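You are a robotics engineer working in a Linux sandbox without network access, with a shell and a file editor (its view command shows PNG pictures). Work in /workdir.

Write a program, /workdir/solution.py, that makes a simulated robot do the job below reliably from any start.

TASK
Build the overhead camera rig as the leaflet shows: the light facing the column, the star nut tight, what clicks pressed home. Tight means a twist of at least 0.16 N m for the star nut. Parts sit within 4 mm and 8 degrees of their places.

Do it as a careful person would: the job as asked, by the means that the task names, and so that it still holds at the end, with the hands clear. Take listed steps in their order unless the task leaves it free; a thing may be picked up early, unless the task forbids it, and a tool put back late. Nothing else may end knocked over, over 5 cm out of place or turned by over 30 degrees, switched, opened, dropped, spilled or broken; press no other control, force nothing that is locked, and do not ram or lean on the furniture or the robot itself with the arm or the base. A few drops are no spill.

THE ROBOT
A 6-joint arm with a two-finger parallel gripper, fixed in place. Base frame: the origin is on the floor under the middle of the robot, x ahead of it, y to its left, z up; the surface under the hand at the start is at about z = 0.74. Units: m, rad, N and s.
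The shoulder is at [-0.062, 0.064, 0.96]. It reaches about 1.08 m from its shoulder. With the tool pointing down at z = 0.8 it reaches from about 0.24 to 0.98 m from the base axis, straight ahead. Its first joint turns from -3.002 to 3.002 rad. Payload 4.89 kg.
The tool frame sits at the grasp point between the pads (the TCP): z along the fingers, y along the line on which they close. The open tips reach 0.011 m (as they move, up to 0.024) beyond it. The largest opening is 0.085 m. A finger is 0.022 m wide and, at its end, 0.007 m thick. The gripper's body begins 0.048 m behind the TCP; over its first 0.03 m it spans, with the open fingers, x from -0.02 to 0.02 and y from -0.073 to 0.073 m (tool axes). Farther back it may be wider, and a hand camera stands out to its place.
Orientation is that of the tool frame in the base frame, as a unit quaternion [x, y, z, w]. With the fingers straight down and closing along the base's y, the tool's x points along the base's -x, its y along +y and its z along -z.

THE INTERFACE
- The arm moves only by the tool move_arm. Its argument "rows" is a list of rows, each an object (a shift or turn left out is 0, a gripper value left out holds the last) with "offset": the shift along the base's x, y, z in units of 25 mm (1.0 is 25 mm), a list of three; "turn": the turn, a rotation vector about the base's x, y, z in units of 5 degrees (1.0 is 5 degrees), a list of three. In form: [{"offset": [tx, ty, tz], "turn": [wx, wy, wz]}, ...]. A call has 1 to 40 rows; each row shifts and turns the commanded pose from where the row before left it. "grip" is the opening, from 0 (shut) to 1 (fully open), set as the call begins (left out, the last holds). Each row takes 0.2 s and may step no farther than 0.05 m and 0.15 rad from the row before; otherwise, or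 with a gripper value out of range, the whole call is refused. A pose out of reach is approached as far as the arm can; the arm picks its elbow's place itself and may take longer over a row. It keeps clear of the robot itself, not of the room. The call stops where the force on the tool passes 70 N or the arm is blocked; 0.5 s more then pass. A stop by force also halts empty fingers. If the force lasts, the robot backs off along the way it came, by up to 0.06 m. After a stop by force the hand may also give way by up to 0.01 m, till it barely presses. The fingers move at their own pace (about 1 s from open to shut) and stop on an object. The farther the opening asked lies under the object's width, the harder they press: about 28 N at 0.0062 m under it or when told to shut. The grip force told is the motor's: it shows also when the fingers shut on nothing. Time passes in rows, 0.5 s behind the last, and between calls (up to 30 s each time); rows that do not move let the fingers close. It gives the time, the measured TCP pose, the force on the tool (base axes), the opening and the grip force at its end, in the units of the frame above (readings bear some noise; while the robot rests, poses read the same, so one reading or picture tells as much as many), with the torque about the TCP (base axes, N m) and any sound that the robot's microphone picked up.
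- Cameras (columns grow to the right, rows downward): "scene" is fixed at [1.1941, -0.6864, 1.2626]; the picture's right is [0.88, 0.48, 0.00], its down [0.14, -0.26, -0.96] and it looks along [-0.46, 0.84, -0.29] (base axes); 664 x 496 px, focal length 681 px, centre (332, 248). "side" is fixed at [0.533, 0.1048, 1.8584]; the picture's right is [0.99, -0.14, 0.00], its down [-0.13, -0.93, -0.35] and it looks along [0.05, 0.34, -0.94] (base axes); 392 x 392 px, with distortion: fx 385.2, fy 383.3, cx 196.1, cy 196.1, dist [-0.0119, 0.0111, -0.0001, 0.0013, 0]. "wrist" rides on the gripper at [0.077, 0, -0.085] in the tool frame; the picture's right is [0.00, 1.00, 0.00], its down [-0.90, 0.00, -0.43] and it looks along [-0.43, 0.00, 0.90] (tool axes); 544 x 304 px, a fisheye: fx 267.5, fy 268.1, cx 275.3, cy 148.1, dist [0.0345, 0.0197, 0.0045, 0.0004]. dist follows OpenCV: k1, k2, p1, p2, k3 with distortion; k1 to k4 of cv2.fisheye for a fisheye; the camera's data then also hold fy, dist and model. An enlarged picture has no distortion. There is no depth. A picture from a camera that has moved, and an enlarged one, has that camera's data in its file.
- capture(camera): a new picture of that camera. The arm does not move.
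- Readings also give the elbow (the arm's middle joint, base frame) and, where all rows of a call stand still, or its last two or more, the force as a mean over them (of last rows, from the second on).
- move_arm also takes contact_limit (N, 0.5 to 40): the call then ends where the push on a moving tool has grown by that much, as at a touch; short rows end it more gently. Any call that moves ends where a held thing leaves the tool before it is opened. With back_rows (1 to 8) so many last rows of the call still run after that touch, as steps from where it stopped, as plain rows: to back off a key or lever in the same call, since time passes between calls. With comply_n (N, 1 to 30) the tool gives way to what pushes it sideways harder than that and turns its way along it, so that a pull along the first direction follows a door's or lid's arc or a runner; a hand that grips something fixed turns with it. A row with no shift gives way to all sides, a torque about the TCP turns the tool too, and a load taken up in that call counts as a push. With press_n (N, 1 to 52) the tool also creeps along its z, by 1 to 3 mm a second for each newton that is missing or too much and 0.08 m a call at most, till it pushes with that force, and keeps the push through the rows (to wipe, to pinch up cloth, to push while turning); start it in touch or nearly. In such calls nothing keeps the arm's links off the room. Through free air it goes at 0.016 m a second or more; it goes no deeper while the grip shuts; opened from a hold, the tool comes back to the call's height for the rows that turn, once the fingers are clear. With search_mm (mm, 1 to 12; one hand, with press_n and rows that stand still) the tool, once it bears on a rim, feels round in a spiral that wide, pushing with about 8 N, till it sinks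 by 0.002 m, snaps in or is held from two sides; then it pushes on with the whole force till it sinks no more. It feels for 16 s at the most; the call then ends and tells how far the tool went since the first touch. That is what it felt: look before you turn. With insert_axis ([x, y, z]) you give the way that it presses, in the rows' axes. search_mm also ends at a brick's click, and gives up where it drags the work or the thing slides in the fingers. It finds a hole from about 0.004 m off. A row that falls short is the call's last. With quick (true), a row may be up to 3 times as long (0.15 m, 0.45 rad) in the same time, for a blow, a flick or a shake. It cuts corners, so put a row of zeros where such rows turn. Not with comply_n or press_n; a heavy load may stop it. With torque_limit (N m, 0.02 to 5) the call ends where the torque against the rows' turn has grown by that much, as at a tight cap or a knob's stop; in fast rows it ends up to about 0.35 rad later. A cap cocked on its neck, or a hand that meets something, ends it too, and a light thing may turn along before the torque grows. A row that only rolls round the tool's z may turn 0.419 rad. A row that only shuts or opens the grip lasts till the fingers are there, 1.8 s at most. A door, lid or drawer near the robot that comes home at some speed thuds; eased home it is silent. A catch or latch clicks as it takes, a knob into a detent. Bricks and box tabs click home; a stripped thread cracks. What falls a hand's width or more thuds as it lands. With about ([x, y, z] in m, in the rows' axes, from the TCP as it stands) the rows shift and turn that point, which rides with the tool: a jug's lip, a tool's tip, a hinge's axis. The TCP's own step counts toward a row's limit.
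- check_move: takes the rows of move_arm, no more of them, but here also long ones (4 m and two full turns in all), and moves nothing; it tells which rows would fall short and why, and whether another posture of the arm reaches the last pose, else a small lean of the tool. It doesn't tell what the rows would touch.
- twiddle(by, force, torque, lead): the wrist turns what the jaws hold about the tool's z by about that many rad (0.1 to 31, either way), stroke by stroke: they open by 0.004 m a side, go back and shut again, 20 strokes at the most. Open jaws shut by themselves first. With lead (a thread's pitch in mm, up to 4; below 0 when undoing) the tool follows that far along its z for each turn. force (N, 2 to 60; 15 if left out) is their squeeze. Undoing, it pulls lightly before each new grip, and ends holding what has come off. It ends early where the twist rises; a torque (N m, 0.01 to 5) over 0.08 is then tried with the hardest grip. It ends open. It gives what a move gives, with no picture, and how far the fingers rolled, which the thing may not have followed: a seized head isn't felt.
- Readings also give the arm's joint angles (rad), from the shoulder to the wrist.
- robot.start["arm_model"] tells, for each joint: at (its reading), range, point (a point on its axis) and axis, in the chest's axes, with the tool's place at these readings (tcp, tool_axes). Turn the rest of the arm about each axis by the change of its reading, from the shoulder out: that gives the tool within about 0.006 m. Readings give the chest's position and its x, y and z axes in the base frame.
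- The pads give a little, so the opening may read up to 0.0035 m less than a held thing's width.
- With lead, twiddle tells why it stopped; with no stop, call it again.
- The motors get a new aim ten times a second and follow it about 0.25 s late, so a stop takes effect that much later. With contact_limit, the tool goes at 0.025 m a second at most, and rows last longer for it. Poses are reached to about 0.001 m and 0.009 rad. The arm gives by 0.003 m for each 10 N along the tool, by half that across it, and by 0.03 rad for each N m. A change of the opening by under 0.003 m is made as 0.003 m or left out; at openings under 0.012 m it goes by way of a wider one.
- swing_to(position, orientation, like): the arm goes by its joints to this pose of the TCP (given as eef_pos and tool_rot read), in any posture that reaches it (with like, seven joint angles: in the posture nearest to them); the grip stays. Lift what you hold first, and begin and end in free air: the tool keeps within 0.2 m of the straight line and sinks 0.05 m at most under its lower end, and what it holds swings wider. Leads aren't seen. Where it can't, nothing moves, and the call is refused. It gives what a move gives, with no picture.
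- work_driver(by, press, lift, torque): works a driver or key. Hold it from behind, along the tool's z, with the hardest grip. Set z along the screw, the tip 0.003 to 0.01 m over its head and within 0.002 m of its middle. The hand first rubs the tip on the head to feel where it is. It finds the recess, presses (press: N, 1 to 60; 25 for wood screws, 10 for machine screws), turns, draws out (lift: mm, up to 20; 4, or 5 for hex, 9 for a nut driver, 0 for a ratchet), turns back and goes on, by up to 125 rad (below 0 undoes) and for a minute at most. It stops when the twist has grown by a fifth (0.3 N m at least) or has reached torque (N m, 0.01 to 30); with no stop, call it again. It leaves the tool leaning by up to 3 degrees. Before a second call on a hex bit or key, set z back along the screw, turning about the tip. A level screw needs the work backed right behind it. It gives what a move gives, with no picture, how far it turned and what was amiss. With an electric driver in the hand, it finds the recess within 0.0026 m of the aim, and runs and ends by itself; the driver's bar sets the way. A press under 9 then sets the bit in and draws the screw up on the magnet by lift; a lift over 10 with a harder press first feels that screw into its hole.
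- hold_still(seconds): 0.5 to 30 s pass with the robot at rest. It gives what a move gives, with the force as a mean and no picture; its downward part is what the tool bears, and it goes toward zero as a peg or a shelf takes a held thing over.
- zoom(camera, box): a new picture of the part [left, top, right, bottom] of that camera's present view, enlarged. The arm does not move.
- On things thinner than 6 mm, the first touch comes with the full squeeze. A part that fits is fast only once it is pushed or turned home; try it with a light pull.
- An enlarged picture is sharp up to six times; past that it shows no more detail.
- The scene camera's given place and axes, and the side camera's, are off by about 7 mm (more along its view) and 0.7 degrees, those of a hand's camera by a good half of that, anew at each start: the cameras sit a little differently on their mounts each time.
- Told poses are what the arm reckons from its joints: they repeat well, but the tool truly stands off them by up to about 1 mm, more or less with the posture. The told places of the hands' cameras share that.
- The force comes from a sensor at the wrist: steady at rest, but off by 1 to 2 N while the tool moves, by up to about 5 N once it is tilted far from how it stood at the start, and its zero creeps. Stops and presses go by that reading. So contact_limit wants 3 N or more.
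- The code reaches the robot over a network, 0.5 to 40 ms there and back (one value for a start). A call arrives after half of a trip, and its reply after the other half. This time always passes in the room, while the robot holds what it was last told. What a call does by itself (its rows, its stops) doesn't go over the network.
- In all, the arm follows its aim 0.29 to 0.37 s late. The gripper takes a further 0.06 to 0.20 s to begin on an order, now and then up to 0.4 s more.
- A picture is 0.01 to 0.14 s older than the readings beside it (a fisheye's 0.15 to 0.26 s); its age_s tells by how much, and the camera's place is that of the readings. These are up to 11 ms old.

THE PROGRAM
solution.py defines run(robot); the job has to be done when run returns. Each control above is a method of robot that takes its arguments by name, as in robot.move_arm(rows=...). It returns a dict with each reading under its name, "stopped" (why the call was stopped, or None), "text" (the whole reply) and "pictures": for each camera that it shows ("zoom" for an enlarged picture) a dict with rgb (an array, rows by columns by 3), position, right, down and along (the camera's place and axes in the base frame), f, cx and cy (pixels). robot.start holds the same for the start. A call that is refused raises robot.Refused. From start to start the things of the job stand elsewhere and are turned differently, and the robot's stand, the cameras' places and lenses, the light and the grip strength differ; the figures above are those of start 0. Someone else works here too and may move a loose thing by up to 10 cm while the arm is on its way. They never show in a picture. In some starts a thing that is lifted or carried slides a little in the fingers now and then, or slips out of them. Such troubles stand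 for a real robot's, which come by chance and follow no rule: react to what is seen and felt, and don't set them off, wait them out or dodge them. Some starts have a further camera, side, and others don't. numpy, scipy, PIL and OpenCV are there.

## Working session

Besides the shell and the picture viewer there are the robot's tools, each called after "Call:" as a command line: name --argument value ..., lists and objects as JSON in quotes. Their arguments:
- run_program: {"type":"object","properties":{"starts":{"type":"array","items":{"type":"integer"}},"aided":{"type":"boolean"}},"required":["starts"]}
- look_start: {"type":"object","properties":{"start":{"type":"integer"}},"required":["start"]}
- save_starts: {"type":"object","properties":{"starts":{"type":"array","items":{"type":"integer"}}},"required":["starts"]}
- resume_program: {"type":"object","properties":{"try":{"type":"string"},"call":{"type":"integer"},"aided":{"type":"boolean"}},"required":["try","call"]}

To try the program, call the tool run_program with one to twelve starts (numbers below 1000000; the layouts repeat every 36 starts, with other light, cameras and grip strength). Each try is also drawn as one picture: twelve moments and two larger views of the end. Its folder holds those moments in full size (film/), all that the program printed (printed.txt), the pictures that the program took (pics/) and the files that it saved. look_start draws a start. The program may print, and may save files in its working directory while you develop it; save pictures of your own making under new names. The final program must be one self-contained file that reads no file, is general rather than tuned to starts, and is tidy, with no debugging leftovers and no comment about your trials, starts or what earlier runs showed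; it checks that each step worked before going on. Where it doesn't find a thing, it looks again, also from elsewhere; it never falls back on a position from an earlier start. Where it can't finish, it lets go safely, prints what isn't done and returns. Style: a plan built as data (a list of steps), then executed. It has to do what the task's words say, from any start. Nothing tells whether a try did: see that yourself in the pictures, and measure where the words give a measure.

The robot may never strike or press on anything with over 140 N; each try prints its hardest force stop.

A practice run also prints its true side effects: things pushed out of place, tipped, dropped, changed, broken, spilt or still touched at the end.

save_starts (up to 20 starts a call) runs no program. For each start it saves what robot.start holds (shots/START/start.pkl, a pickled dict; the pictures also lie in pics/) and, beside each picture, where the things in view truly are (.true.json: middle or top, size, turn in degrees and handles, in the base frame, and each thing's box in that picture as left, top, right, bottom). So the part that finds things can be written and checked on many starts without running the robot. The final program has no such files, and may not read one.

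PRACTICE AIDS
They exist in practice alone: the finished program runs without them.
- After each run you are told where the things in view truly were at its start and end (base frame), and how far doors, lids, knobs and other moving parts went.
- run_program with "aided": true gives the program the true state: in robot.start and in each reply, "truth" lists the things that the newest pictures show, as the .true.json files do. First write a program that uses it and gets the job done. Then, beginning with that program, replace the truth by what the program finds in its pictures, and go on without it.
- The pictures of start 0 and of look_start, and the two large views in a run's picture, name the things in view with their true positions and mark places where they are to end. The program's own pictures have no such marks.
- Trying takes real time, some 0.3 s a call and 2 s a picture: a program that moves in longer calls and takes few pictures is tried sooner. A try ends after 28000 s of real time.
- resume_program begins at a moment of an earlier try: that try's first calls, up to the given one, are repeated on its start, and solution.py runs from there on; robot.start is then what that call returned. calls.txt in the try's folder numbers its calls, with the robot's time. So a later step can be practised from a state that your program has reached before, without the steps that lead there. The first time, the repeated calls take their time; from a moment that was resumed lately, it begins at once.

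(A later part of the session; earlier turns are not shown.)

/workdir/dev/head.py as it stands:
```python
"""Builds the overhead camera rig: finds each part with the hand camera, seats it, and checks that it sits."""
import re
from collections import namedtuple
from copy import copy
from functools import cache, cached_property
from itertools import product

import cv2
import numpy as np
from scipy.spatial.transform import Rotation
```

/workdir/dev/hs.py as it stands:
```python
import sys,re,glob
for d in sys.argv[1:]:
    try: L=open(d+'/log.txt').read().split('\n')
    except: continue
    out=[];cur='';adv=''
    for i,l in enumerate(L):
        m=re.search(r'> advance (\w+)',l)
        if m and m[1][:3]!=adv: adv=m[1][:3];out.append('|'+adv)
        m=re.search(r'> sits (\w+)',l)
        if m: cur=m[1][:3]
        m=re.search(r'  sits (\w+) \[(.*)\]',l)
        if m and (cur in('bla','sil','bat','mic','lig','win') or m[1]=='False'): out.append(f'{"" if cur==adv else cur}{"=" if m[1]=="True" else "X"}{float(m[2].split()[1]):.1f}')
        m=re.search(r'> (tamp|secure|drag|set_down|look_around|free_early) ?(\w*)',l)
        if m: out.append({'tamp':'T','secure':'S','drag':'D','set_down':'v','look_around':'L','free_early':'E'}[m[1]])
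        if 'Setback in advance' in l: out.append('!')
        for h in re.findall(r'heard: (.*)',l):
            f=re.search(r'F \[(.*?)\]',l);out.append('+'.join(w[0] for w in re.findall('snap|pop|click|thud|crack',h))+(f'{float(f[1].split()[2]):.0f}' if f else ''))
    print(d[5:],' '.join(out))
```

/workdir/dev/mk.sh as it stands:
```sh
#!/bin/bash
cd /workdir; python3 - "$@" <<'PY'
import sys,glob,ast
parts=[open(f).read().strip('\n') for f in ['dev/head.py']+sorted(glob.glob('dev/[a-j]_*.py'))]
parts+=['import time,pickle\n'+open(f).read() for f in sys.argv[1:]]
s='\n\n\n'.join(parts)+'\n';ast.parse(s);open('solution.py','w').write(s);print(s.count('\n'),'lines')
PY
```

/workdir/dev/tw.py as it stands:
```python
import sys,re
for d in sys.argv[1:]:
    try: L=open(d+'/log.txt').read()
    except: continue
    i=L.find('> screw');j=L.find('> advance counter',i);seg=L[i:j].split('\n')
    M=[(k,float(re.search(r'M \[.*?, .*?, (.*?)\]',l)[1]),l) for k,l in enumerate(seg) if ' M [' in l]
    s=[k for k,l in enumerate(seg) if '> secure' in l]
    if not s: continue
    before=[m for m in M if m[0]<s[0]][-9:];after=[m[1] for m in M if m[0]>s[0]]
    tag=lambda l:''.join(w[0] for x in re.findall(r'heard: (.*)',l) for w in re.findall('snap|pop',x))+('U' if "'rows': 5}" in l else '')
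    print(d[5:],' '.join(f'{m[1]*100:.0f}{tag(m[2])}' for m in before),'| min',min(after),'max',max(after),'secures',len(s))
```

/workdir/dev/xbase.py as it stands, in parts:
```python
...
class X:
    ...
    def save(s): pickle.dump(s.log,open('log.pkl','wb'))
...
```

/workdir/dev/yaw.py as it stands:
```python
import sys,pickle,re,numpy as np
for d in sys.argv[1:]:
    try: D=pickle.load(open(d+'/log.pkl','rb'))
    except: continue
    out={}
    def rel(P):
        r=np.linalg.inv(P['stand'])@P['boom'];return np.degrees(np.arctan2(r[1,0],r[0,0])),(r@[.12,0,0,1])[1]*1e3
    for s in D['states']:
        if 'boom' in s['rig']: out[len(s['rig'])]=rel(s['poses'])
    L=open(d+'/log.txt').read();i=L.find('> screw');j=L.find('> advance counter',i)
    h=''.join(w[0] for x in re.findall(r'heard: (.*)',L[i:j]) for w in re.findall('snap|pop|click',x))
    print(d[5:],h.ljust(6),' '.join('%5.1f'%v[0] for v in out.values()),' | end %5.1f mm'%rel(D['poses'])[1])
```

Call:
run_program --starts '[27,30,31,75,21,58]'

```text
start 27: the program ran to its end; ended at 1356 s after 707 calls; force stops 0; side effects: none; picture: runs/058_start27/film.png
truly, at the start (base frame, m): slate stand middle [0.759, 0.043, 0.762], turned -79.0 degrees; red boom middle [0.674, 0.345, 0.775], turned -93.0 degrees; counterweight middle [0.604, 0.15, 0.754], turned -86.0 degrees; small camera middle [0.635, -0.374, 0.779], turned 85.0 degrees; black column middle [0.837, 0.385, 0.806], turned -93.0 degrees; silver column middle [0.832, 0.286, 0.798], turned -93.0 degrees; star nut middle [0.604, 0.022, 0.75], turned 168.0 degrees; battery pack middle [0.617, -0.309, 0.759], turned -179.0 degrees; microphone middle [0.875, -0.367, 0.751], turned 57.0 degrees; foam windscreen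 middle [0.728, -0.282, 0.768], turned 16.0 degrees; video light middle [0.739, -0.16, 0.758], turned 42.0 degrees; leaflet middle [0.875, 0.036, 1.05], turned -90.0 degrees; column board middle [0.754, 0.34, 0.748], turned -93.0 degrees; camera board middle [0.708, -0.266, 0.748], turned -93.0 degrees
truly, at the end (base frame, m): slate stand middle [0.72, 0.019, 0.762], turned -97.0 degrees; red boom middle [0.728, 0.079, 0.945], turned -97.0 degrees; counterweight middle [0.741, 0.177, 0.948], turned -23.0 degrees; small camera middle [0.718, -0.006, 0.937], turned 82.0 degrees; black column middle [0.732, 0.113, 0.816], turned 173.0 degrees; silver column middle [0.732, 0.113, 0.904], turned -97.0 degrees; star nut middle [0.732, 0.113, 0.949], turned -149.0 degrees; battery pack middle [0.718, -0.007, 0.974], turned -98.0 degrees; microphone middle [0.725, 0.056, 0.961], turned 165.0 degrees; foam windscreen middle [0.725, 0.055, 0.992], turned 49.0 degrees; video light middle [0.763, -0.083, 0.801], turned -97.0 degrees; leaflet middle [0.875, 0.036, 1.05], turned -90.0 degrees; camera board middle [0.708, -0.266, 0.748], turned -93.0 degrees
cpu 163

start 30: the program ran to its end; ended at 1612 s after 826 calls; force stops 0; side effects: none; picture: runs/058_start30/film.png
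truly, at the start (base frame, m): slate stand middle [0.536, 0.515, 0.762], turned -43.0 degrees; red boom middle [0.256, 0.64, 0.775], turned 138.0 degrees; counterweight middle [0.265, 0.887, 0.762], turned -27.0 degrees; small camera middle [0.593, 0.294, 0.779], turned -93.0 degrees; black column middle [0.318, 0.844, 0.806], turned -39.0 degrees; silver column middle [0.396, 0.781, 0.798], turned -39.0 degrees; star nut middle [0.389, 0.461, 0.75], turned -96.0 degrees; battery pack middle [0.883, 0.253, 0.755], turned -139.0 degrees; microphone middle [0.441, 0.405, 0.751], turned -119.0 degrees; foam windscreen middle [0.757, 0.192, 0.768], turned -38.0 degrees; video light middle [0.773, 0.374, 0.758], turned 123.0 degrees; leaflet middle [0.628, 0.609, 1.05], turned -45.0 degrees; camera board middle [0.734, 0.287, 0.748], turned -39.0 degrees
truly, at the end (base frame, m): slate stand middle [0.501, 0.512, 0.762], turned -48.0 degrees; red boom middle [0.46, 0.557, 0.945], turned -48.0 degrees; counterweight middle [0.394, 0.631, 0.948], turned -33.0 degrees; small camera middle [0.518, 0.494, 0.937], turned -48.0 degrees; black column middle [0.438, 0.583, 0.816], turned -139.0 degrees; silver column middle [0.438, 0.583, 0.904], turned -48.0 degrees; star nut middle [0.438, 0.583, 0.949], turned -100.0 degrees; battery pack middle [0.518, 0.493, 0.975], turned -48.0 degrees; microphone middle [0.477, 0.539, 0.961], turned -64.0 degrees; foam windscreen middle [0.477, 0.539, 0.992], turned -6.0 degrees; video light middle [0.605, 0.478, 0.801], turned -48.0 degrees; leaflet middle [0.628, 0.609, 1.05], turned -45.0 degrees
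setback: the hand was stopped: stopped in row 6: the held thing left the tool; the commanded pose is now the measured one
setback: the counterweight has left the fingers
setback: the microphone has moved
cpu 223

start 31: the program ran to its end; ended at 1580 s after 816 calls; force stops 0; side effects: none; picture: runs/058_start31/film.png
truly, at the start (base frame, m): slate stand middle [0.518, 0.561, 0.762], turned -41.0 degrees; red boom middle [0.229, 0.688, 0.775], turned -45.0 degrees; counterweight middle [0.388, 0.687, 0.762], turned -25.0 degrees; small camera middle [0.595, 0.255, 0.779], turned -74.0 degrees; black column middle [0.308, 0.836, 0.806], turned -45.0 degrees; silver column middle [0.378, 0.765, 0.798], turned -45.0 degrees; star nut middle [0.351, 0.525, 0.75], turned -169.0 degrees; battery pack middle [0.807, 0.227, 0.756], turned 33.0 degrees; microphone middle [0.446, 0.423, 0.751], turned 143.0 degrees; foam windscreen middle [0.686, 0.183, 0.768], turned 174.0 degrees; video light middle [0.84, 0.355, 0.755], turned 20.0 degrees; camera board middle [0.698, 0.304, 0.748], turned -46.0 degrees
truly, at the end (base frame, m): slate stand middle [0.508, 0.527, 0.762], turned -55.0 degrees; red boom middle [0.474, 0.578, 0.945], turned -53.0 degrees; counterweight middle [0.415, 0.657, 0.948], turned -26.0 degrees; small camera middle [0.525, 0.509, 0.937], turned -54.0 degrees; black column middle [0.453, 0.605, 0.816], turned -54.0 degrees; silver column middle [0.454, 0.605, 0.904], turned -54.0 degrees; star nut middle [0.454, 0.605, 0.949], turned -166.0 degrees; battery pack middle [0.526, 0.508, 0.974], turned -54.0 degrees; microphone middle [0.488, 0.558, 0.961], turned -177.0 degrees; foam windscreen middle [0.489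, 0.558, 0.992], turned -153.0 degrees; video light middle [0.608, 0.482, 0.801], turned -55.0 degrees; leaflet middle [0.593, 0.644, 1.05], turned -45.0 degrees; camera board middle [0.698, 0.304, 0.748], turned -46.0 degrees
setback: the hand was stopped: stopped in row 6: the held thing left the tool; the commanded pose is now the measured one
setback: the hand was stopped: stopped in row 6: the held thing left the tool; the commanded pose is now the measured one
cpu 219

start 75: the program ran to its end; ended at 1434 s after 790 calls; force stops 0; side effects: none; picture: runs/058_start75/film.png
truly, at the start (base frame, m): slate stand middle [0.57, 0.489, 0.762], turned -41.0 degrees; red boom middle [0.231, 0.67, 0.775], turned -39.0 degrees; counterweight middle [0.394, 0.634, 0.762], turned -26.0 degrees; small camera middle [0.97, 0.172, 0.762], turned -135.0 degrees; black column middle [0.372, 0.769, 0.806], turned -47.0 degrees; silver column middle [0.44, 0.696, 0.798], turned -47.0 degrees; star nut middle [0.327, 0.792, 0.758], turned 71.0 degrees; battery pack middle [0.516, 0.334, 0.751], turned 129.0 degrees; microphone middle [0.735, 0.173, 0.759], turned 76.0 degrees; foam windscreen middle [0.85, 0.384, 0.76], turned 111.0 degrees; video light middle [0.651, 0.287, 0.758], turned 57.0 degrees; leaflet middle [0.664, 0.574, 1.05], turned -45.0 degrees
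truly, at the end (base frame, m): slate stand middle [0.571, 0.455, 0.762], turned -55.0 degrees; red boom middle [0.536, 0.505, 0.945], turned -55.0 degrees; counterweight middle [0.48, 0.586, 0.948], turned -13.0 degrees; small camera middle [0.585, 0.434, 0.937], turned -55.0 degrees; black column middle [0.517, 0.533, 0.816], turned -55.0 degrees; silver column middle [0.517, 0.533, 0.904], turned -55.0 degrees; star nut middle [0.517, 0.532, 0.949], turned 71.0 degrees; battery pack middle [0.585, 0.433, 0.974], turned 125.0 degrees; microphone middle [0.55, 0.485, 0.961], turned -162.0 degrees; foam windscreen middle [0.55, 0.484, 0.992], turned 132.0 degrees; video light middle [0.671, 0.409, 0.801], turned -55.0 degrees; leaflet middle [0.664, 0.574, 1.05], turned -45.0 degrees; camera board middle [0.761, 0.246, 0.748], turned -45.0 degrees
cpu 193

start 21: the program ran to its end; ended at 1468 s after 763 calls; force stops 0; side effects: none; picture: runs/058_start21/film.png
truly, at the start (base frame, m): slate stand middle [0.644, 0.455, 0.762], turned 55.0 degrees; red boom middle [0.312, 0.748, 0.772], turned 42.0 degrees; counterweight middle [0.566, 0.641, 0.762], turned -146.0 degrees; small camera middle [0.768, 0.207, 0.779], turned -82.0 degrees; black column middle [0.461, 0.762, 0.806], turned -46.0 degrees; silver column middle [0.531, 0.69, 0.798], turned -46.0 degrees; star nut middle [0.528, 0.739, 0.758], turned -165.0 degrees; battery pack middle [0.856, 0.247, 0.759], turned -119.0 degrees; microphone middle [0.934, 0.225, 0.759], turned -69.0 degrees; foam windscreen middle [0.982, 0.315, 0.76], turned 46.0 degrees; video light middle [0.745, 0.131, 0.752], turned -135.0 degrees; column board middle [0.439, 0.67, 0.748], turned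 -46.0 degrees; leaflet middle [0.734, 0.574, 1.05], turned -45.0 degrees
truly, at the end (base frame, m): slate stand middle [0.629, 0.456, 0.762], turned 67.0 degrees; red boom middle [0.605, 0.4, 0.945], turned 68.0 degrees; counterweight middle [0.569, 0.307, 0.948], turned 128.0 degrees; small camera middle [0.637, 0.48, 0.937], turned -112.0 degrees; black column middle [0.593, 0.368, 0.816], turned -111.0 degrees; silver column middle [0.593, 0.368, 0.904], turned -111.0 degrees; star nut middle [0.593, 0.368, 0.949], turned 137.0 degrees; battery pack middle [0.637, 0.481, 0.975], turned -112.0 degrees; microphone middle [0.614, 0.422, 0.961], turned 140.0 degrees; foam windscreen middle [0.614, 0.423, 0.992], turned 62.0 degrees; video light middle [0.615, 0.564, 0.801], turned 67.0 degrees; leaflet middle [0.734, 0.574, 1.05], turned -45.0 degrees; column board middle [0.439, 0.67, 0.748], turned -46.0 degrees
cpu 185

start 58: the program ran to its end; ended at 1339 s after 723 calls; force stops 0; side effects: none; picture: runs/058_start58/film.png
truly, at the start (base frame, m): slate stand middle [0.605, 0.473, 0.762], turned -137.0 degrees; red boom middle [0.253, 0.683, 0.775], turned -18.0 degrees; counterweight middle [0.48, 0.627, 0.762], turned -146.0 degrees; small camera middle [0.75, 0.27, 0.779], turned -6.0 degrees; black column middle [0.419, 0.766, 0.806], turned -45.0 degrees; silver column middle [0.489, 0.695, 0.798], turned -45.0 degrees; star nut middle [0.501, 0.786, 0.75], turned 102.0 degrees; battery pack middle [0.778, 0.445, 0.751], turned 28.0 degrees; microphone middle [0.954, 0.195, 0.759], turned 148.0 degrees; foam windscreen middle [0.864, 0.287, 0.768], turned -142.0 degrees; video light middle [0.993, 0.305, 0.753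], turned 42.0 degrees; gas cartridge middle [-0.042, 0.759, 0.774], turned -45.0 degrees; cartridge rest middle [-0.04, 0.762, 0.748], turned -45.0 degrees; column board middle [0.397, 0.674, 0.748], turned -45.0 degrees; gas knob middle [-0.159, 0.643, 0.75], turned -45.0 degrees; flame plate middle [-0.216, 0.699, 0.746], turned -45.0 degrees
truly, at the end (base frame, m): slate stand middle [0.562, 0.447, 0.762], turned -132.0 degrees; red boom middle [0.603, 0.492, 0.945], turned -133.0 degrees; counterweight middle [0.67, 0.565, 0.948], turned 117.0 degrees; small camera middle [0.545, 0.429, 0.937], turned 47.0 degrees; black column middle [0.626, 0.517, 0.816], turned -42.0 degrees; silver column middle [0.626, 0.517, 0.904], turned -42.0 degrees; star nut middle [0.626, 0.517, 0.949], turned 108.0 degrees; battery pack middle [0.545, 0.428, 0.975], turned 47.0 degrees; microphone middle [0.587, 0.474, 0.961], turned -44.0 degrees; foam windscreen middle [0.586, 0.474, 0.992], turned -127.0 degrees; video light middle [0.539, 0.34, 0.801], turned -132.0 degrees; leaflet middle [0.735, 0.573, 1.05], turned -45.0 degrees
cpu 180
```

```bash
cd /workdir; python3 dev/yaw.py runs/058_*; python3 dev/tw.py runs/058_*; for d in runs/058_*; do echo $d $(grep "boom yaw" $d/log.txt | cut -c18-); done; python3 dev/hs.py runs/058_*
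```

```text
058_start21 pspspspsps  -0.2   0.0   1.2   1.0   0.9   0.9   0.4   1.4  | end   2.8 mm
058_start27 pspsps   0.7   4.7  -0.8  -0.4   0.3  -0.0   0.2   0.2  | end   2.1 mm
058_start30 psps     0.7  -0.1  -0.3  -0.2  -2.2   0.1   0.1   0.3  | end   0.7 mm
058_start31 psps     0.2   0.3  -0.4  -0.3   0.3   1.4   1.5   1.6  | end   4.0 mm
058_start58 ps       0.1  -0.0   0.0  -0.0   0.2  -0.3  -0.2  -0.3  | end   0.4 mm
058_start75 psps     0.0  -0.2  -0.2  -0.2  -0.5  -0.9  -0.4  -0.4  | end  -0.3 mm
058_start21 20 5p 24s 22p 26s 27 -4p -1s -3pU | min -0.14 max 0.04 secures 1
058_start27 23 4p 24 27s 27 29 31 -11 -2p | min -0.06 max 0.12 secures 2
058_start30 21 20 1p 26 26s 29 30p 0 -6U | min -0.02 max 0.04 secures 1
058_start31 20 22 3p 24 25s 27 30p 0 -4 | min -0.07 max 0.01 secures 1
058_start58 28 30 31 31 30 30 56 9 -1 | min -0.04 max 0.02 secures 1
058_start75 24 7p 25 26s 29p 30 33 2 -2 | min -0.01 max 0.05 secures 1
runs/058_start21 w -3.07 w 0.29
runs/058_start27 w -2.7 w 0.26
runs/058_start30 w -2.77 w -0.2
runs/058_start31 w -1.89 w 0.42
runs/058_start58 w -2.32 w -0.21
runs/058_start75 w -2.62 w -0.08
058_start21 |bla s14 =0.4 |sil s16 =0.5 |boo |sta v p0 s1 p1 s1 p0 s1 p0 S s17 p-4 s13 |cou |cam |bat s16 =0.3 |mic v s16 =0.8 |win T s4 =0.0 |lig v s9 =0.9 bat=0.5 win=0.8
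058_start27 |bla v E D s13 =1.5 |sil s13 =0.3 |boo |sta p0 s-1 p-1 S s12 p-1 S s13 |cou |cam |bat p14 s+s0 =0.5 |mic s15 =1.6 |win T s6 =0.4 |lig s9 =0.5 bat=1.2 win=-0.0
058_start30 |bla L v s20 =1.2 |sil s16 =0.2 |boo |sta p1 s2 p1 S s17 |cou ! L ! L |cam |bat s22 =0.4 |mic ! s17 =1.1 |win T s8 =0.8 |lig s11 =1.4 bat=0.9 win=-0.2
058_start31 |bla v s17 =0.5 |sil s17 =-1.2 |boo |sta p0 s1 p0 S s18 |cou |cam |bat ! L s19 =0.6 |mic L s17 =0.8 |win T s10 =0.5 |lig ! L v s13 =0.9 bat=1.3 win=0.0
058_start58 |bla s22 =1.3 |sil s20 =0.7 |boo |sta v p0 S s18 |cou |cam |bat s18 =0.6 |mic s16 =1.4 |win T s10 =0.6 |lig v s10 =2.0 bat=0.9 win=0.7
058_start75 |bla s16 =1.4 |sil s17 =0.3 |boo |sta p0 s0 p0 S s14 |cou |cam v L |bat p10 s14 s19 p1 =0.4 S s9 =0.2 |mic s20 =0.8 |win T s9 =0.4 |lig s13 =0.2 bat=0.8 win=-0.3
```

```bash
cd /workdir; dev/mk.sh; awk 'length>130' solution.py; diff dev/final_a.py solution.py; cp solution.py dev/final_b.py; md5sum solution.py; ls -d runs/*_start{62,63,64,65,66,67,68,69,70,71} 2>/dev/null
```

```text
2441 lines
1806a1807,1819
>     def boom_yaw(self, default):
>         """How far the boom is turned on the stand, as seen from over the nut; the default if that does not show."""
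>         bench, noted = self.bench, self.bench.poses[BOOM]
>         self.hand.rest()
>         views, tie = [self.hand.snap(carry(noted, BOOM.hull))], leeway((2, 2, 0.7), (1, 1, 4))
>         stand = refine(STAND, bench.poses[STAND], views, bench.hiders(STAND), STEADY, leeway((1, 1, 0.1), (0.1, 0.1, 0.5)))
>         fits = (refine(BOOM, T, views, bench.hiders(BOOM), STEADY, tie) for T in noted @ turned(Z, np.arange(-6, 5, 2)))
>         boom = max(fits, key=lambda fit: fit.quality)
>         if boom.quality < GOOD_FIT - 0.08 or boom.shown < 80:
>             return default
>         x, y = (inv(stand.pose if stand.quality > GOOD_FIT else bench.poses[STAND]) @ boom.pose)[:2, 0]
>         return np.arctan2(y, x)
> 
1870c1883
< PAD_FRICTION, LIGHT_PULL, SQUASH = 0.75, 3.0, 4.8 * MM
---
> PAD_FRICTION, LIGHT_PULL, SQUASH, ASKEW = 0.75, 3.0, 4.8 * MM, np.radians(1.2)
2126c2139
<         """Takes the twist off the nut; if it has made a joint of the column let go, squares that up."""
---
>         """Takes the twist off the nut; if it has made a joint of the column let go, turns the boom back along the stand."""
2130c2143,2151
<             self.hand.roll(-PLAY, 0.012)
---
>             self.hand.roll(np.clip(self.scout.boom_yaw(-PLAY), -1.5 * PLAY, PLAY), 0.012)
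> 
>     def square_up(self):
>         """Secures the column; if that leaves the boom askew, turns the column by the nut and secures it again."""
>         self.secure()
>         yaw = self.scout.boom_yaw(0)
>         if abs(yaw) > ASKEW:
>             self.hand.roll(np.clip(yaw, -PLAY, PLAY), 0.012)
>             self.secure()
2158c2179
<                     return self.secure()
---
>                     return self.square_up()
fde56f56fc43a7f00a26c1ee53078dae  solution.py
```

Call:
run_program --starts '[62,63,64,65,66]'

```text
start 62: the program ran to its end; ended at 3435 s after 1401 calls; force stops 0; side effects: rig riser on the floor; picture: runs/059_start62/film.png
truly, at the start (base frame, m): slate stand middle [0.554, 0.464, 0.762], turned 22.0 degrees; red boom middle [0.213, 0.662, 0.775], turned 167.0 degrees; counterweight middle [0.427, 0.794, 0.754], turned 135.0 degrees; small camera middle [0.753, 0.126, 0.779], turned -107.0 degrees; black column middle [0.339, 0.755, 0.806], turned -47.0 degrees; silver column middle [0.407, 0.683, 0.798], turned -47.0 degrees; star nut middle [0.435, 0.648, 0.758], turned -151.0 degrees; battery pack middle [0.795, 0.33, 0.759], turned -1.0 degrees; microphone middle [0.717, 0.263, 0.759], turned -63.0 degrees; foam windscreen middle [0.671, 0.335, 0.768], turned 107.0 degrees; video light middle [0.862, 0.24, 0.758], turned 11.0 degrees; leaflet middle [0.664, 0.573, 1.05], turned -45.0 degrees
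truly, at the end (base frame, m): slate stand middle [0.539, 0.435, 0.762], turned 29.0 degrees; red boom middle [0.212, 0.661, 0.775], turned 166.0 degrees; counterweight middle [0.427, 0.794, 0.754], turned 135.0 degrees; small camera middle [0.753, 0.126, 0.779], turned -107.0 degrees; black column middle [0.456, 0.388, 0.816], turned -60.0 degrees; silver column middle [0.634, -0.034, 0.011], turned -111.0 degrees; star nut middle [0.433, 0.647, 0.758], turned -151.0 degrees; battery pack middle [0.795, 0.33, 0.759], turned -1.0 degrees; microphone middle [0.717, 0.263, 0.759], turned -63.0 degrees; foam windscreen middle [0.671, 0.335, 0.768], turned 107.0 degrees; video light middle [0.862, 0.24, 0.758], turned 11.0 degrees; leaflet middle [0.664, 0.573, 1.05], turned -45.0 degrees; column board middle [0.313, 0.663, 0.748], turned -47.0 degrees
setback: the silver column does not sit
setback: the silver column is not to be found
setback: there is no way to take the silver column
setback: the silver column is not to be found
setback: the silver column is not to be found
setback: the silver column is not to be found
setback: the fingers did not get hold of the silver column
setback: the silver column has moved
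setback: the silver column has moved
setback: the fingers did not get hold of the silver column
setback: the silver column has moved
not done: silver column, boom, star nut, counterweight, camera, battery, microphone, windscreen, light

start 63: the program ran to its end; ended at 1382 s after 715 calls; force stops 0; side effects: none; picture: runs/059_start63/film.png
truly, at the start (base frame, m): slate stand middle [0.759, 0.043, 0.762], turned -79.0 degrees; red boom middle [0.674, 0.345, 0.775], turned -93.0 degrees; counterweight middle [0.604, 0.15, 0.754], turned -86.0 degrees; small camera middle [0.635, -0.374, 0.779], turned 85.0 degrees; black column middle [0.837, 0.385, 0.806], turned -93.0 degrees; silver column middle [0.832, 0.286, 0.798], turned -93.0 degrees; star nut middle [0.604, 0.022, 0.75], turned 168.0 degrees; battery pack middle [0.617, -0.309, 0.759], turned -179.0 degrees; microphone middle [0.875, -0.367, 0.751], turned 57.0 degrees; foam windscreen middle [0.728, -0.282, 0.768], turned 16.0 degrees; video light middle [0.739, -0.16, 0.758], turned 42.0 degrees; wooden post middle [0.402, -0.634, 0.768], turned -90.0 degrees
truly, at the end (base frame, m): slate stand middle [0.721, 0.021, 0.762], turned -98.0 degrees; red boom middle [0.73, 0.081, 0.945], turned -96.0 degrees; counterweight middle [0.741, 0.179, 0.948], turned -66.0 degrees; small camera middle [0.72, -0.004, 0.937], turned 83.0 degrees; black column middle [0.733, 0.115, 0.816], turned 174.0 degrees; silver column middle [0.733, 0.115, 0.904], turned -96.0 degrees; star nut middle [0.733, 0.115, 0.949], turned -147.0 degrees; battery pack middle [0.72, -0.005, 0.974], turned -97.0 degrees; microphone middle [0.727, 0.057, 0.961], turned 170.0 degrees; foam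 windscreen middle [0.727, 0.056, 0.992], turned 44.0 degrees; video light middle [0.763, -0.08, 0.802], turned -98.0 degrees; leaflet middle [0.875, 0.036, 1.05], turned -90.0 degrees; camera board middle [0.708, -0.266, 0.748], turned -93.0 degrees
setback: the black column has slid in the fingers
setback: the counterweight has moved

start 64: the program ran to its end; ended at 1345 s after 698 calls; force stops 0; side effects: none; picture: runs/059_start64/film.png
truly, at the start (base frame, m): slate stand middle [0.704, -0.221, 0.762], turned -92.0 degrees; red boom middle [0.567, 0.106, 0.775], turned -94.0 degrees; counterweight middle [0.819, 0.118, 0.754], turned 0.0 degrees; small camera middle [0.646, -0.695, 0.762], turned -9.0 degrees; black column middle [0.73, 0.145, 0.806], turned -94.0 degrees; silver column middle [0.724, 0.045, 0.798], turned -94.0 degrees; star nut middle [0.55, -0.281, 0.75], turned -112.0 degrees; battery pack middle [0.626, -0.427, 0.759], turned 109.0 degrees; microphone middle [0.612, -0.526, 0.759], turned -101.0 degrees; foam windscreen middle [0.53, -0.531, 0.758], turned -84.0 degrees; video light middle [0.788, -0.491, 0.758], turned 58.0 degrees; leaflet middle [0.825, -0.214, 1.05], turned -90.0 degrees
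truly, at the end (base frame, m): slate stand middle [0.696, -0.206, 0.762], turned -104.0 degrees; red boom middle [0.71, -0.147, 0.945], turned -104.0 degrees; counterweight middle [0.735, -0.051, 0.948], turned -44.0 degrees; small camera middle [0.689, -0.229, 0.937], turned 76.0 degrees; black column middle [0.718, -0.114, 0.816], turned -104.0 degrees; silver column middle [0.718, -0.114, 0.904], turned -104.0 degrees; star nut middle [0.718, -0.114, 0.949], turned -98.0 degrees; battery pack middle [0.689, -0.23, 0.975], turned 76.0 degrees; microphone middle [0.704, -0.17, 0.961], turned 156.0 degrees; foam windscreen middle [0.704, -0.171, 0.992], turned 70.0 degrees; video light middle [0.727, -0.311, 0.801], turned -105.0 degrees; camera board middle [0.688, -0.513, 0.748], turned -94.0 degrees; leaflet middle [0.825, -0.214, 1.05], turned -90.0 degrees
setback: the stand has moved

start 65: the program ran to its end; ended at 1158 s after 618 calls; force stops 0; side effects: none; picture: runs/059_start65/film.png
truly, at the start (base frame, m): slate stand middle [0.552, 0.515, 0.762], turned -47.0 degrees; red boom middle [0.247, 0.65, 0.775], turned -37.0 degrees; counterweight middle [0.413, 0.635, 0.759], turned 138.0 degrees; small camera middle [0.753, 0.152, 0.779], turned 149.0 degrees; black column middle [0.304, 0.808, 0.806], turned -37.0 degrees; silver column middle [0.384, 0.748, 0.798], turned -37.0 degrees; star nut middle [0.202, 0.814, 0.751], turned 141.0 degrees; battery pack middle [0.805, 0.19, 0.759], turned 135.0 degrees; microphone middle [0.746, 0.278, 0.759], turned -84.0 degrees; foam windscreen middle [0.68, 0.378, 0.768], turned 176.0 degrees; video light middle [0.703, 0.254, 0.758], turned 65.0 degrees; leaflet middle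 [0.628, 0.609, 1.05], turned -45.0 degrees; camera board middle [0.758, 0.3, 0.748], turned -39.0 degrees
truly, at the end (base frame, m): slate stand middle [0.529, 0.5, 0.762], turned -55.0 degrees; red boom middle [0.496, 0.551, 0.945], turned -53.0 degrees; counterweight middle [0.437, 0.63, 0.948], turned 148.0 degrees; small camera middle [0.547, 0.482, 0.937], turned 127.0 degrees; black column middle [0.475, 0.578, 0.816], turned -55.0 degrees; silver column middle [0.476, 0.578, 0.904], turned -55.0 degrees; star nut middle [0.476, 0.578, 0.949], turned 133.0 degrees; battery pack middle [0.548, 0.482, 0.975], turned 127.0 degrees; microphone middle [0.51, 0.532, 0.961], turned -152.0 degrees; foam windscreen middle [0.511, 0.531, 0.992], turned -170.0 degrees; video light middle [0.628, 0.453, 0.801], turned -55.0 degrees; leaflet middle [0.628, 0.609, 1.05], turned -45.0 degrees; camera board middle [0.758, 0.3, 0.748], turned -39.0 degrees

start 66: the program ran to its end; ended at 1455 s after 743 calls; force stops 0; side effects: none; picture: runs/059_start66/film.png
truly, at the start (base frame, m): slate stand middle [0.536, 0.515, 0.762], turned -43.0 degrees; red boom middle [0.256, 0.64, 0.775], turned 138.0 degrees; counterweight middle [0.265, 0.887, 0.762], turned -27.0 degrees; small camera middle [0.593, 0.294, 0.779], turned -93.0 degrees; black column middle [0.318, 0.844, 0.806], turned -39.0 degrees; silver column middle [0.396, 0.781, 0.798], turned -39.0 degrees; star nut middle [0.389, 0.461, 0.75], turned -96.0 degrees; battery pack middle [0.883, 0.253, 0.755], turned -139.0 degrees; microphone middle [0.441, 0.405, 0.751], turned -119.0 degrees; foam windscreen middle [0.757, 0.192, 0.768], turned -38.0 degrees; video light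 middle [0.773, 0.374, 0.758], turned 123.0 degrees; leaflet middle [0.628, 0.609, 1.05], turned -45.0 degrees; column board middle [0.307, 0.75, 0.748], turned -39.0 degrees
truly, at the end (base frame, m): slate stand middle [0.501, 0.513, 0.762], turned -48.0 degrees; red boom middle [0.461, 0.559, 0.945], turned -48.0 degrees; counterweight middle [0.394, 0.632, 0.948], turned -71.0 degrees; small camera middle [0.518, 0.495, 0.937], turned -49.0 degrees; black column middle [0.438, 0.584, 0.816], turned -137.0 degrees; silver column middle [0.438, 0.584, 0.904], turned -137.0 degrees; star nut middle [0.438, 0.584, 0.949], turned -100.0 degrees; battery pack middle [0.519, 0.494, 0.974], turned -49.0 degrees; microphone middle [0.477, 0.541, 0.961], turned -62.0 degrees; foam windscreen middle [0.478, 0.54, 0.992], turned -5.0 degrees; video light middle [0.605, 0.479, 0.801], turned -48.0 degrees; camera board middle [0.734, 0.287, 0.748], turned -39.0 degrees; lemon oil bottle middle [0.874, -0.093, 0.806], turned -45.0 degrees; chilli oil bottle middle [0.934, -0.033, 0.806], turned -45.0 degrees; dome nut middle [0.814, -0.153, 0.758], turned -45.0 degrees
```

Call:
run_program --starts '[67,68,69,70,71]'

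```text
start 67: the program ran to its end; ended at 1295 s after 686 calls; force stops 0; side effects: none; picture: runs/060_start67/film.png
truly, at the start (base frame, m): slate stand middle [0.518, 0.561, 0.762], turned -41.0 degrees; red boom middle [0.229, 0.688, 0.775], turned -45.0 degrees; counterweight middle [0.388, 0.687, 0.762], turned -25.0 degrees; small camera middle [0.595, 0.255, 0.779], turned -74.0 degrees; black column middle [0.308, 0.836, 0.806], turned -45.0 degrees; silver column middle [0.378, 0.765, 0.798], turned -45.0 degrees; star nut middle [0.351, 0.525, 0.75], turned -169.0 degrees; battery pack middle [0.807, 0.227, 0.756], turned 33.0 degrees; microphone middle [0.446, 0.423, 0.751], turned 143.0 degrees; foam windscreen middle [0.686, 0.183, 0.768], turned 174.0 degrees; video light middle [0.84, 0.355, 0.755], turned 20.0 degrees; camera board middle [0.698, 0.304, 0.748], turned -46.0 degrees; leaflet middle [0.593, 0.644, 1.05], turned -45.0 degrees
truly, at the end (base frame, m): slate stand middle [0.51, 0.527, 0.762], turned -55.0 degrees; red boom middle [0.476, 0.577, 0.945], turned -54.0 degrees; counterweight middle [0.418, 0.657, 0.948], turned -25.0 degrees; small camera middle [0.526, 0.508, 0.937], turned -55.0 degrees; black column middle [0.456, 0.605, 0.816], turned -55.0 degrees; silver column middle [0.456, 0.604, 0.904], turned -54.0 degrees; star nut middle [0.456, 0.604, 0.949], turned -166.0 degrees; battery pack middle [0.526, 0.507, 0.974], turned -55.0 degrees; microphone middle [0.49, 0.558, 0.961], turned -115.0 degrees; foam windscreen middle [0.49, 0.557, 0.992], turned -144.0 degrees; video light middle [0.61, 0.481, 0.801], turned -55.0 degrees; column board middle [0.286, 0.744, 0.748], turned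 -45.0 degrees; leaflet middle [0.593, 0.644, 1.05], turned -45.0 degrees

start 68: the program ran to its end; ended at 1558 s after 814 calls; force stops 0; side effects: none; picture: runs/060_start68/film.png
truly, at the start (base frame, m): slate stand middle [0.59, 0.388, 0.762], turned -45.0 degrees; red boom middle [0.295, 0.538, 0.775], turned -51.0 degrees; counterweight middle [0.478, 0.294, 0.754], turned 117.0 degrees; small camera middle [0.874, -0.002, 0.771], turned 42.0 degrees; black column middle [0.388, 0.678, 0.806], turned -51.0 degrees; silver column middle [0.451, 0.6, 0.798], turned -51.0 degrees; star nut middle [0.373, 0.749, 0.758], turned 118.0 degrees; battery pack middle [0.838, 0.136, 0.759], turned -15.0 degrees; microphone middle [0.686, 0.039, 0.751], turned -87.0 degrees; foam windscreen middle [0.945, 0.184, 0.765], turned 81.0 degrees; video light middle [0.713, 0.228, 0.758], turned 150.0 degrees; column board middle [0.358, 0.588, 0.748], turned -51.0 degrees; leaflet middle [0.699, 0.467, 1.05], turned -45.0 degrees
truly, at the end (base frame, m): slate stand middle [0.585, 0.365, 0.762], turned -55.0 degrees; red boom middle [0.549, 0.414, 0.945], turned -56.0 degrees; counterweight middle [0.495, 0.496, 0.948], turned -179.0 degrees; small camera middle [0.597, 0.343, 0.937], turned -57.0 degrees; black column middle [0.531, 0.443, 0.816], turned -56.0 degrees; silver column middle [0.531, 0.443, 0.904], turned -56.0 degrees; star nut middle [0.531, 0.443, 0.949], turned 71.0 degrees; battery pack middle [0.597, 0.342, 0.975], turned -57.0 degrees; microphone middle [0.563, 0.394, 0.961], turned -147.0 degrees; foam windscreen middle [0.563, 0.393, 0.992], turned 120.0 degrees; video light middle [0.685, 0.319, 0.801],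 turned -55.0 degrees; camera board middle [0.796, 0.14, 0.748], turned -45.0 degrees; lemon oil bottle middle [0.944, -0.234, 0.806], turned -45.0 degrees; chilli oil bottle middle [1.004, -0.174, 0.806], turned -45.0 degrees; dome nut middle [0.884, -0.295, 0.758], turned -45.0 degrees
setback: the camera did not find its way in

start 69: the program ran to its end; ended at 1193 s after 659 calls; force stops 0; side effects: none; picture: runs/060_start69/film.png
truly, at the start (base frame, m): slate stand middle [0.526, 0.422, 0.762], turned -54.0 degrees; red boom middle [0.164, 0.548, 0.775], turned 145.0 degrees; counterweight middle [0.347, 0.736, 0.754], turned 42.0 degrees; small camera middle [0.751, 0.19, 0.779], turned -61.0 degrees; black column middle [0.284, 0.695, 0.806], turned -45.0 degrees; silver column middle [0.354, 0.624, 0.798], turned -45.0 degrees; star nut middle [0.202, 0.697, 0.758], turned -102.0 degrees; battery pack middle [0.445, 0.272, 0.751], turned 25.0 degrees; microphone middle [0.757, 0.32, 0.751], turned -50.0 degrees; foam windscreen middle [0.712, 0.033, 0.768], turned -115.0 degrees; video light middle [0.777, 0.061, 0.755], turned -40.0 degrees; leaflet middle [0.593, 0.503, 1.05], turned -45.0 degrees; camera board middle [0.689, 0.162, 0.748], turned -40.0 degrees
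truly, at the end (base frame, m): slate stand middle [0.526, 0.422, 0.762], turned -54.0 degrees; red boom middle [0.49, 0.471, 0.945], turned -54.0 degrees; counterweight middle [0.432, 0.551, 0.948], turned 6.0 degrees; small camera middle [0.541, 0.402, 0.937], turned -54.0 degrees; black column middle [0.47, 0.499, 0.816], turned -53.0 degrees; silver column middle [0.47, 0.499, 0.904], turned -53.0 degrees; star nut middle [0.47, 0.499, 0.949], turned 41.0 degrees; battery pack middle [0.541, 0.401, 0.975], turned -54.0 degrees; microphone middle [0.504, 0.452, 0.961], turned -179.0 degrees; foam windscreen middle [0.505, 0.451, 0.992], turned -84.0 degrees; video light middle [0.626, 0.378, 0.802], turned -54.0 degrees; leaflet middle [0.593, 0.503, 1.05], turned -45.0 degrees; camera board middle [0.689, 0.162, 0.748], turned -40.0 degrees

start 70: the program ran to its end; ended at 2182 s after 1166 calls; force stops 0; side effects: none; picture: runs/060_start70/film.png
truly, at the start (base frame, m): slate stand middle [0.558, 0.482, 0.762], turned 131.0 degrees; red boom middle [0.264, 0.61, 0.775], turned -44.0 degrees; counterweight middle [0.276, 0.798, 0.762], turned 78.0 degrees; small camera middle [0.641, 0.27, 0.779], turned -72.0 degrees; black column middle [0.339, 0.76, 0.806], turned -44.0 degrees; silver column middle [0.411, 0.691, 0.798], turned -44.0 degrees; star nut middle [0.346, 0.879, 0.75], turned 156.0 degrees; battery pack middle [0.872, 0.329, 0.759], turned 33.0 degrees; microphone middle [0.751, 0.414, 0.759], turned 115.0 degrees; foam windscreen middle [0.935, 0.223, 0.76], turned 16.0 degrees; video light middle [0.805, 0.307, 0.758], turned 68.0 degrees; column board middle [0.32, 0.668, 0.748], turned -44.0 degrees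; gas cartridge middle [-0.113, 0.759, 0.774], turned -45.0 degrees; gas knob middle [-0.23, 0.643, 0.75], turned -45.0 degrees; cartridge rest middle [-0.11, 0.762, 0.748], turned -45.0 degrees
truly, at the end (base frame, m): slate stand middle [0.486, 0.422, 0.762], turned 129.0 degrees; red boom middle [0.526, 0.375, 0.945], turned 126.0 degrees; counterweight middle [0.584, 0.296, 0.948], turned 30.0 degrees; small camera middle [0.475, 0.444, 0.937], turned -54.0 degrees; black column middle [0.546, 0.348, 0.816], turned 129.0 degrees; silver column middle [0.546, 0.348, 0.904], turned 126.0 degrees; star nut middle [0.546, 0.348, 0.949], turned 135.0 degrees; battery pack middle [0.474, 0.445, 0.974], turned 126.0 degrees; microphone middle [0.511, 0.395, 0.961], turned -86.0 degrees; foam windscreen middle [0.511, 0.395, 0.992], turned 46.0 degrees; video light middle [0.383, 0.461, 0.801], turned 129.0 degrees; leaflet middle [0.664, 0.573, 1.05], turned -45.0 degrees; column board middle [0.32, 0.668, 0.748], turned -44.0 degrees
setback: the black column has slid in the fingers
setback: the black column has slid in the fingers
setback: the hand was stopped: stopped in row 2: the force on the tool changed by as much as was asked; the commanded pose now lies on the row's line, as far along as the tool got
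setback: the black column cannot be put there as it is held
setback: the black column has left the fingers
setback: the star nut has left the fingers
setback: the counterweight does not sit

start 71: the program ran to its end; ended at 1508 s after 785 calls; force stops 0; side effects: none; picture: runs/060_start71/film.png
truly, at the start (base frame, m): slate stand middle [0.648, 0.472, 0.762], turned -45.0 degrees; red boom middle [0.336, 0.661, 0.775], turned 128.0 degrees; counterweight middle [0.519, 0.601, 0.762], turned -31.0 degrees; small camera middle [1.044, 0.227, 0.771], turned 17.0 degrees; black column middle [0.481, 0.777, 0.806], turned -46.0 degrees; silver column middle [0.551, 0.705, 0.798], turned -46.0 degrees; star nut middle [0.515, 0.412, 0.75], turned -60.0 degrees; battery pack middle [0.873, 0.284, 0.759], turned -71.0 degrees; microphone middle [0.797, 0.422, 0.751], turned 137.0 degrees; foam windscreen middle [0.921, 0.146, 0.765], turned 42.0 degrees; video light middle [0.941, 0.33, 0.755], turned 20.0 degrees; camera board middle [0.832, 0.246, 0.748], turned -45.0 degrees; leaflet middle [0.735, 0.573, 1.05], turned -45.0 degrees
truly, at the end (base frame, m): slate stand middle [0.641, 0.45, 0.762], turned -54.0 degrees; red boom middle [0.605, 0.499, 0.945], turned -55.0 degrees; counterweight middle [0.548, 0.58, 0.948], turned -32.0 degrees; small camera middle [0.654, 0.429, 0.937], turned 125.0 degrees; black column middle [0.585, 0.527, 0.816], turned -54.0 degrees; silver column middle [0.585, 0.527, 0.904], turned -54.0 degrees; star nut middle [0.585, 0.527, 0.949], turned -45.0 degrees; battery pack middle [0.655, 0.429, 0.974], turned -55.0 degrees; microphone middle [0.619, 0.479, 0.961], turned 118.0 degrees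; foam windscreen middle [0.619, 0.479, 0.992], turned 28.0 degrees; video light middle [0.741, 0.406, 0.801], turned -54.0 degrees; camera board middle [0.832, 0.246, 0.748], turned -45.0 degrees; leaflet middle [0.735, 0.573, 1.05], turned -45.0 degrees
setback: the microphone is still in the way of the stand
```

View /workdir/runs/059_start62/film.png

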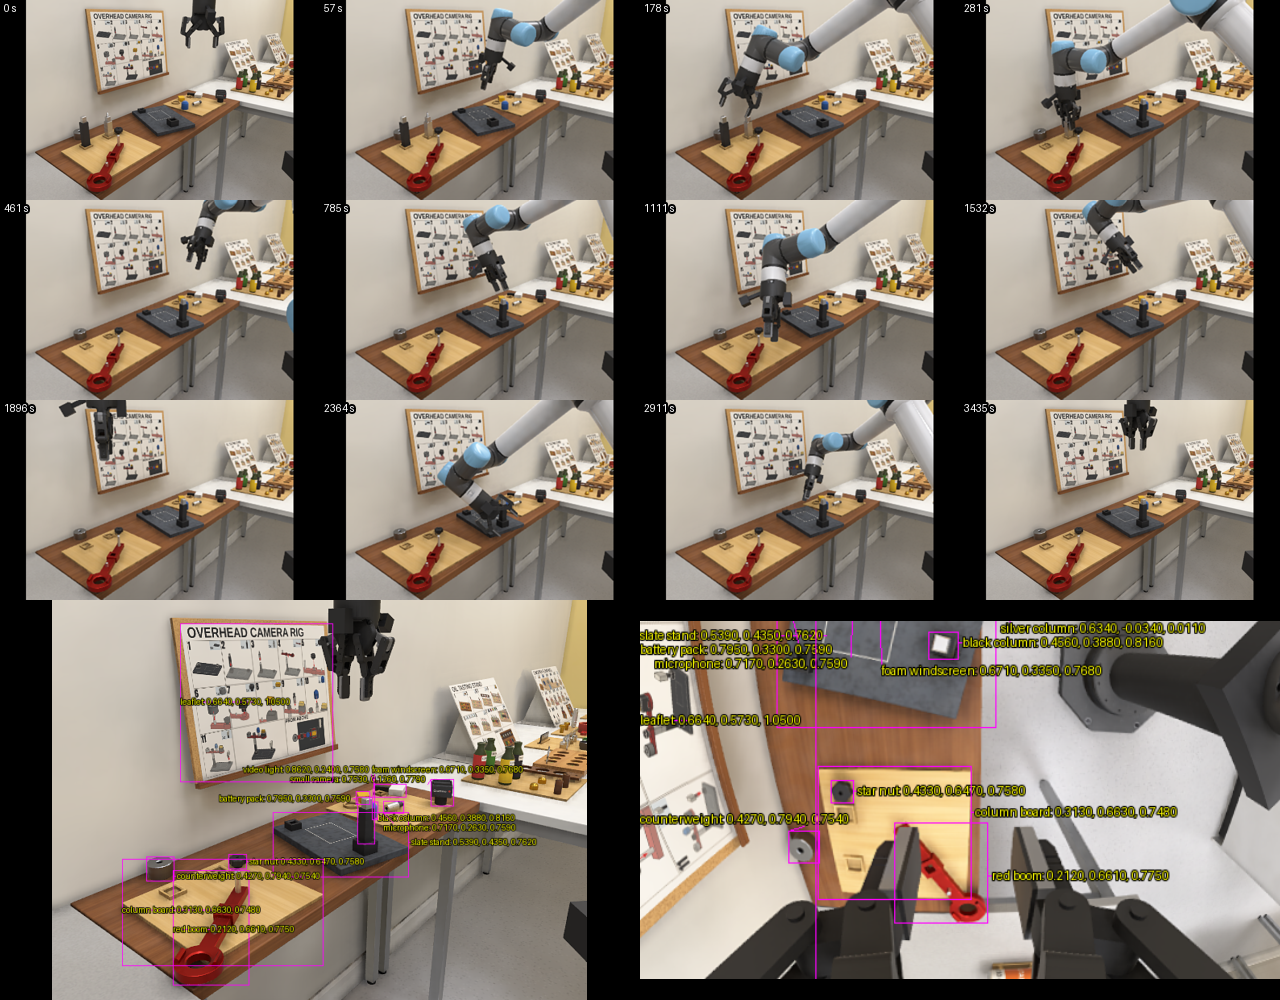

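```bash
cd /workdir; cmp solution.py runs/060_start71/solution.py && echo same; grep -c "not done" runs/059_*/printed.txt runs/060_*/printed.txt; python3 - <<'E'
import numpy as np,glob
from PIL import Image
E={63:((.721,.021,-98),(.73,.081,-96),(.72,-.004)),64:((.696,-.206,-104),(.71,-.147,-104),(.689,-.229)),65:((.529,.5,-55),(.496,.551,-53),(.547,.482)),66:((.501,.513,-48),(.461,.559,-48),(.518,.495)),67:((.51,.527,-55),(.476,.577,-54),(.526,.508)),68:((.585,.365,-55),(.549,.414,-56),(.597,.343)),69:((.526,.422,-54),(.49,.471,-54),(.541,.402)),70:((.486,.422,129),(.526,.375,126),(.475,.444)),71:((.641,.45,-54),(.605,.499,-55),(.654,.429))}
def rel(a,p):
    t=np.radians(a[2]);return (np.array([[np.cos(t),np.sin(t)],[-np.sin(t),np.cos(t)]])@(np.array(p)-a[:2])*1e3).round(1)
for s,(st,b,c) in E.items(): print(s,'camera from stand',rel(st,c),'from boom',rel(b,c))
m=Image.new('RGB',(1500,936))
for i,s in enumerate(E): m.paste(Image.open(glob.glob(f'runs/0[56][90]_start{s}/film/11_*')[0]).convert('RGB').resize((500,312)),(i%3*500,i//3*312))
m.save('/tmp/m.png')
E
```

```text
same
runs/059_start62/printed.txt:1
runs/059_start63/printed.txt:0
runs/059_start64/printed.txt:0
runs/059_start65/printed.txt:0
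runs/059_start66/printed.txt:0
runs/060_start67/printed.txt:0
runs/060_start68/printed.txt:0
runs/060_start69/printed.txt:0
runs/060_start70/printed.txt:0
runs/060_start71/printed.txt:0
63 camera from stand [24.9  2.5] from boom [85.6 -1.1]
64 camera from stand [24.  -1.2] from boom [84.6 -0.5]
65 camera from stand [25.1  4.4] from boom [85.8 -0.8]
66 camera from stand [24.8  0.6] from boom [85.7 -0.5]
67 camera from stand [24.7  2.2] from boom [85.2 -0.1]
68 camera from stand [24.9 -2.8] from boom [85.7  0.1]
69 camera from stand [25.   0.4] from boom [85.8  0.7]
70 camera from stand [24.  -5.3] from boom [85.8  0.7]
71 camera from stand [24.6 -1.8] from boom [85.4 -0. ]
```

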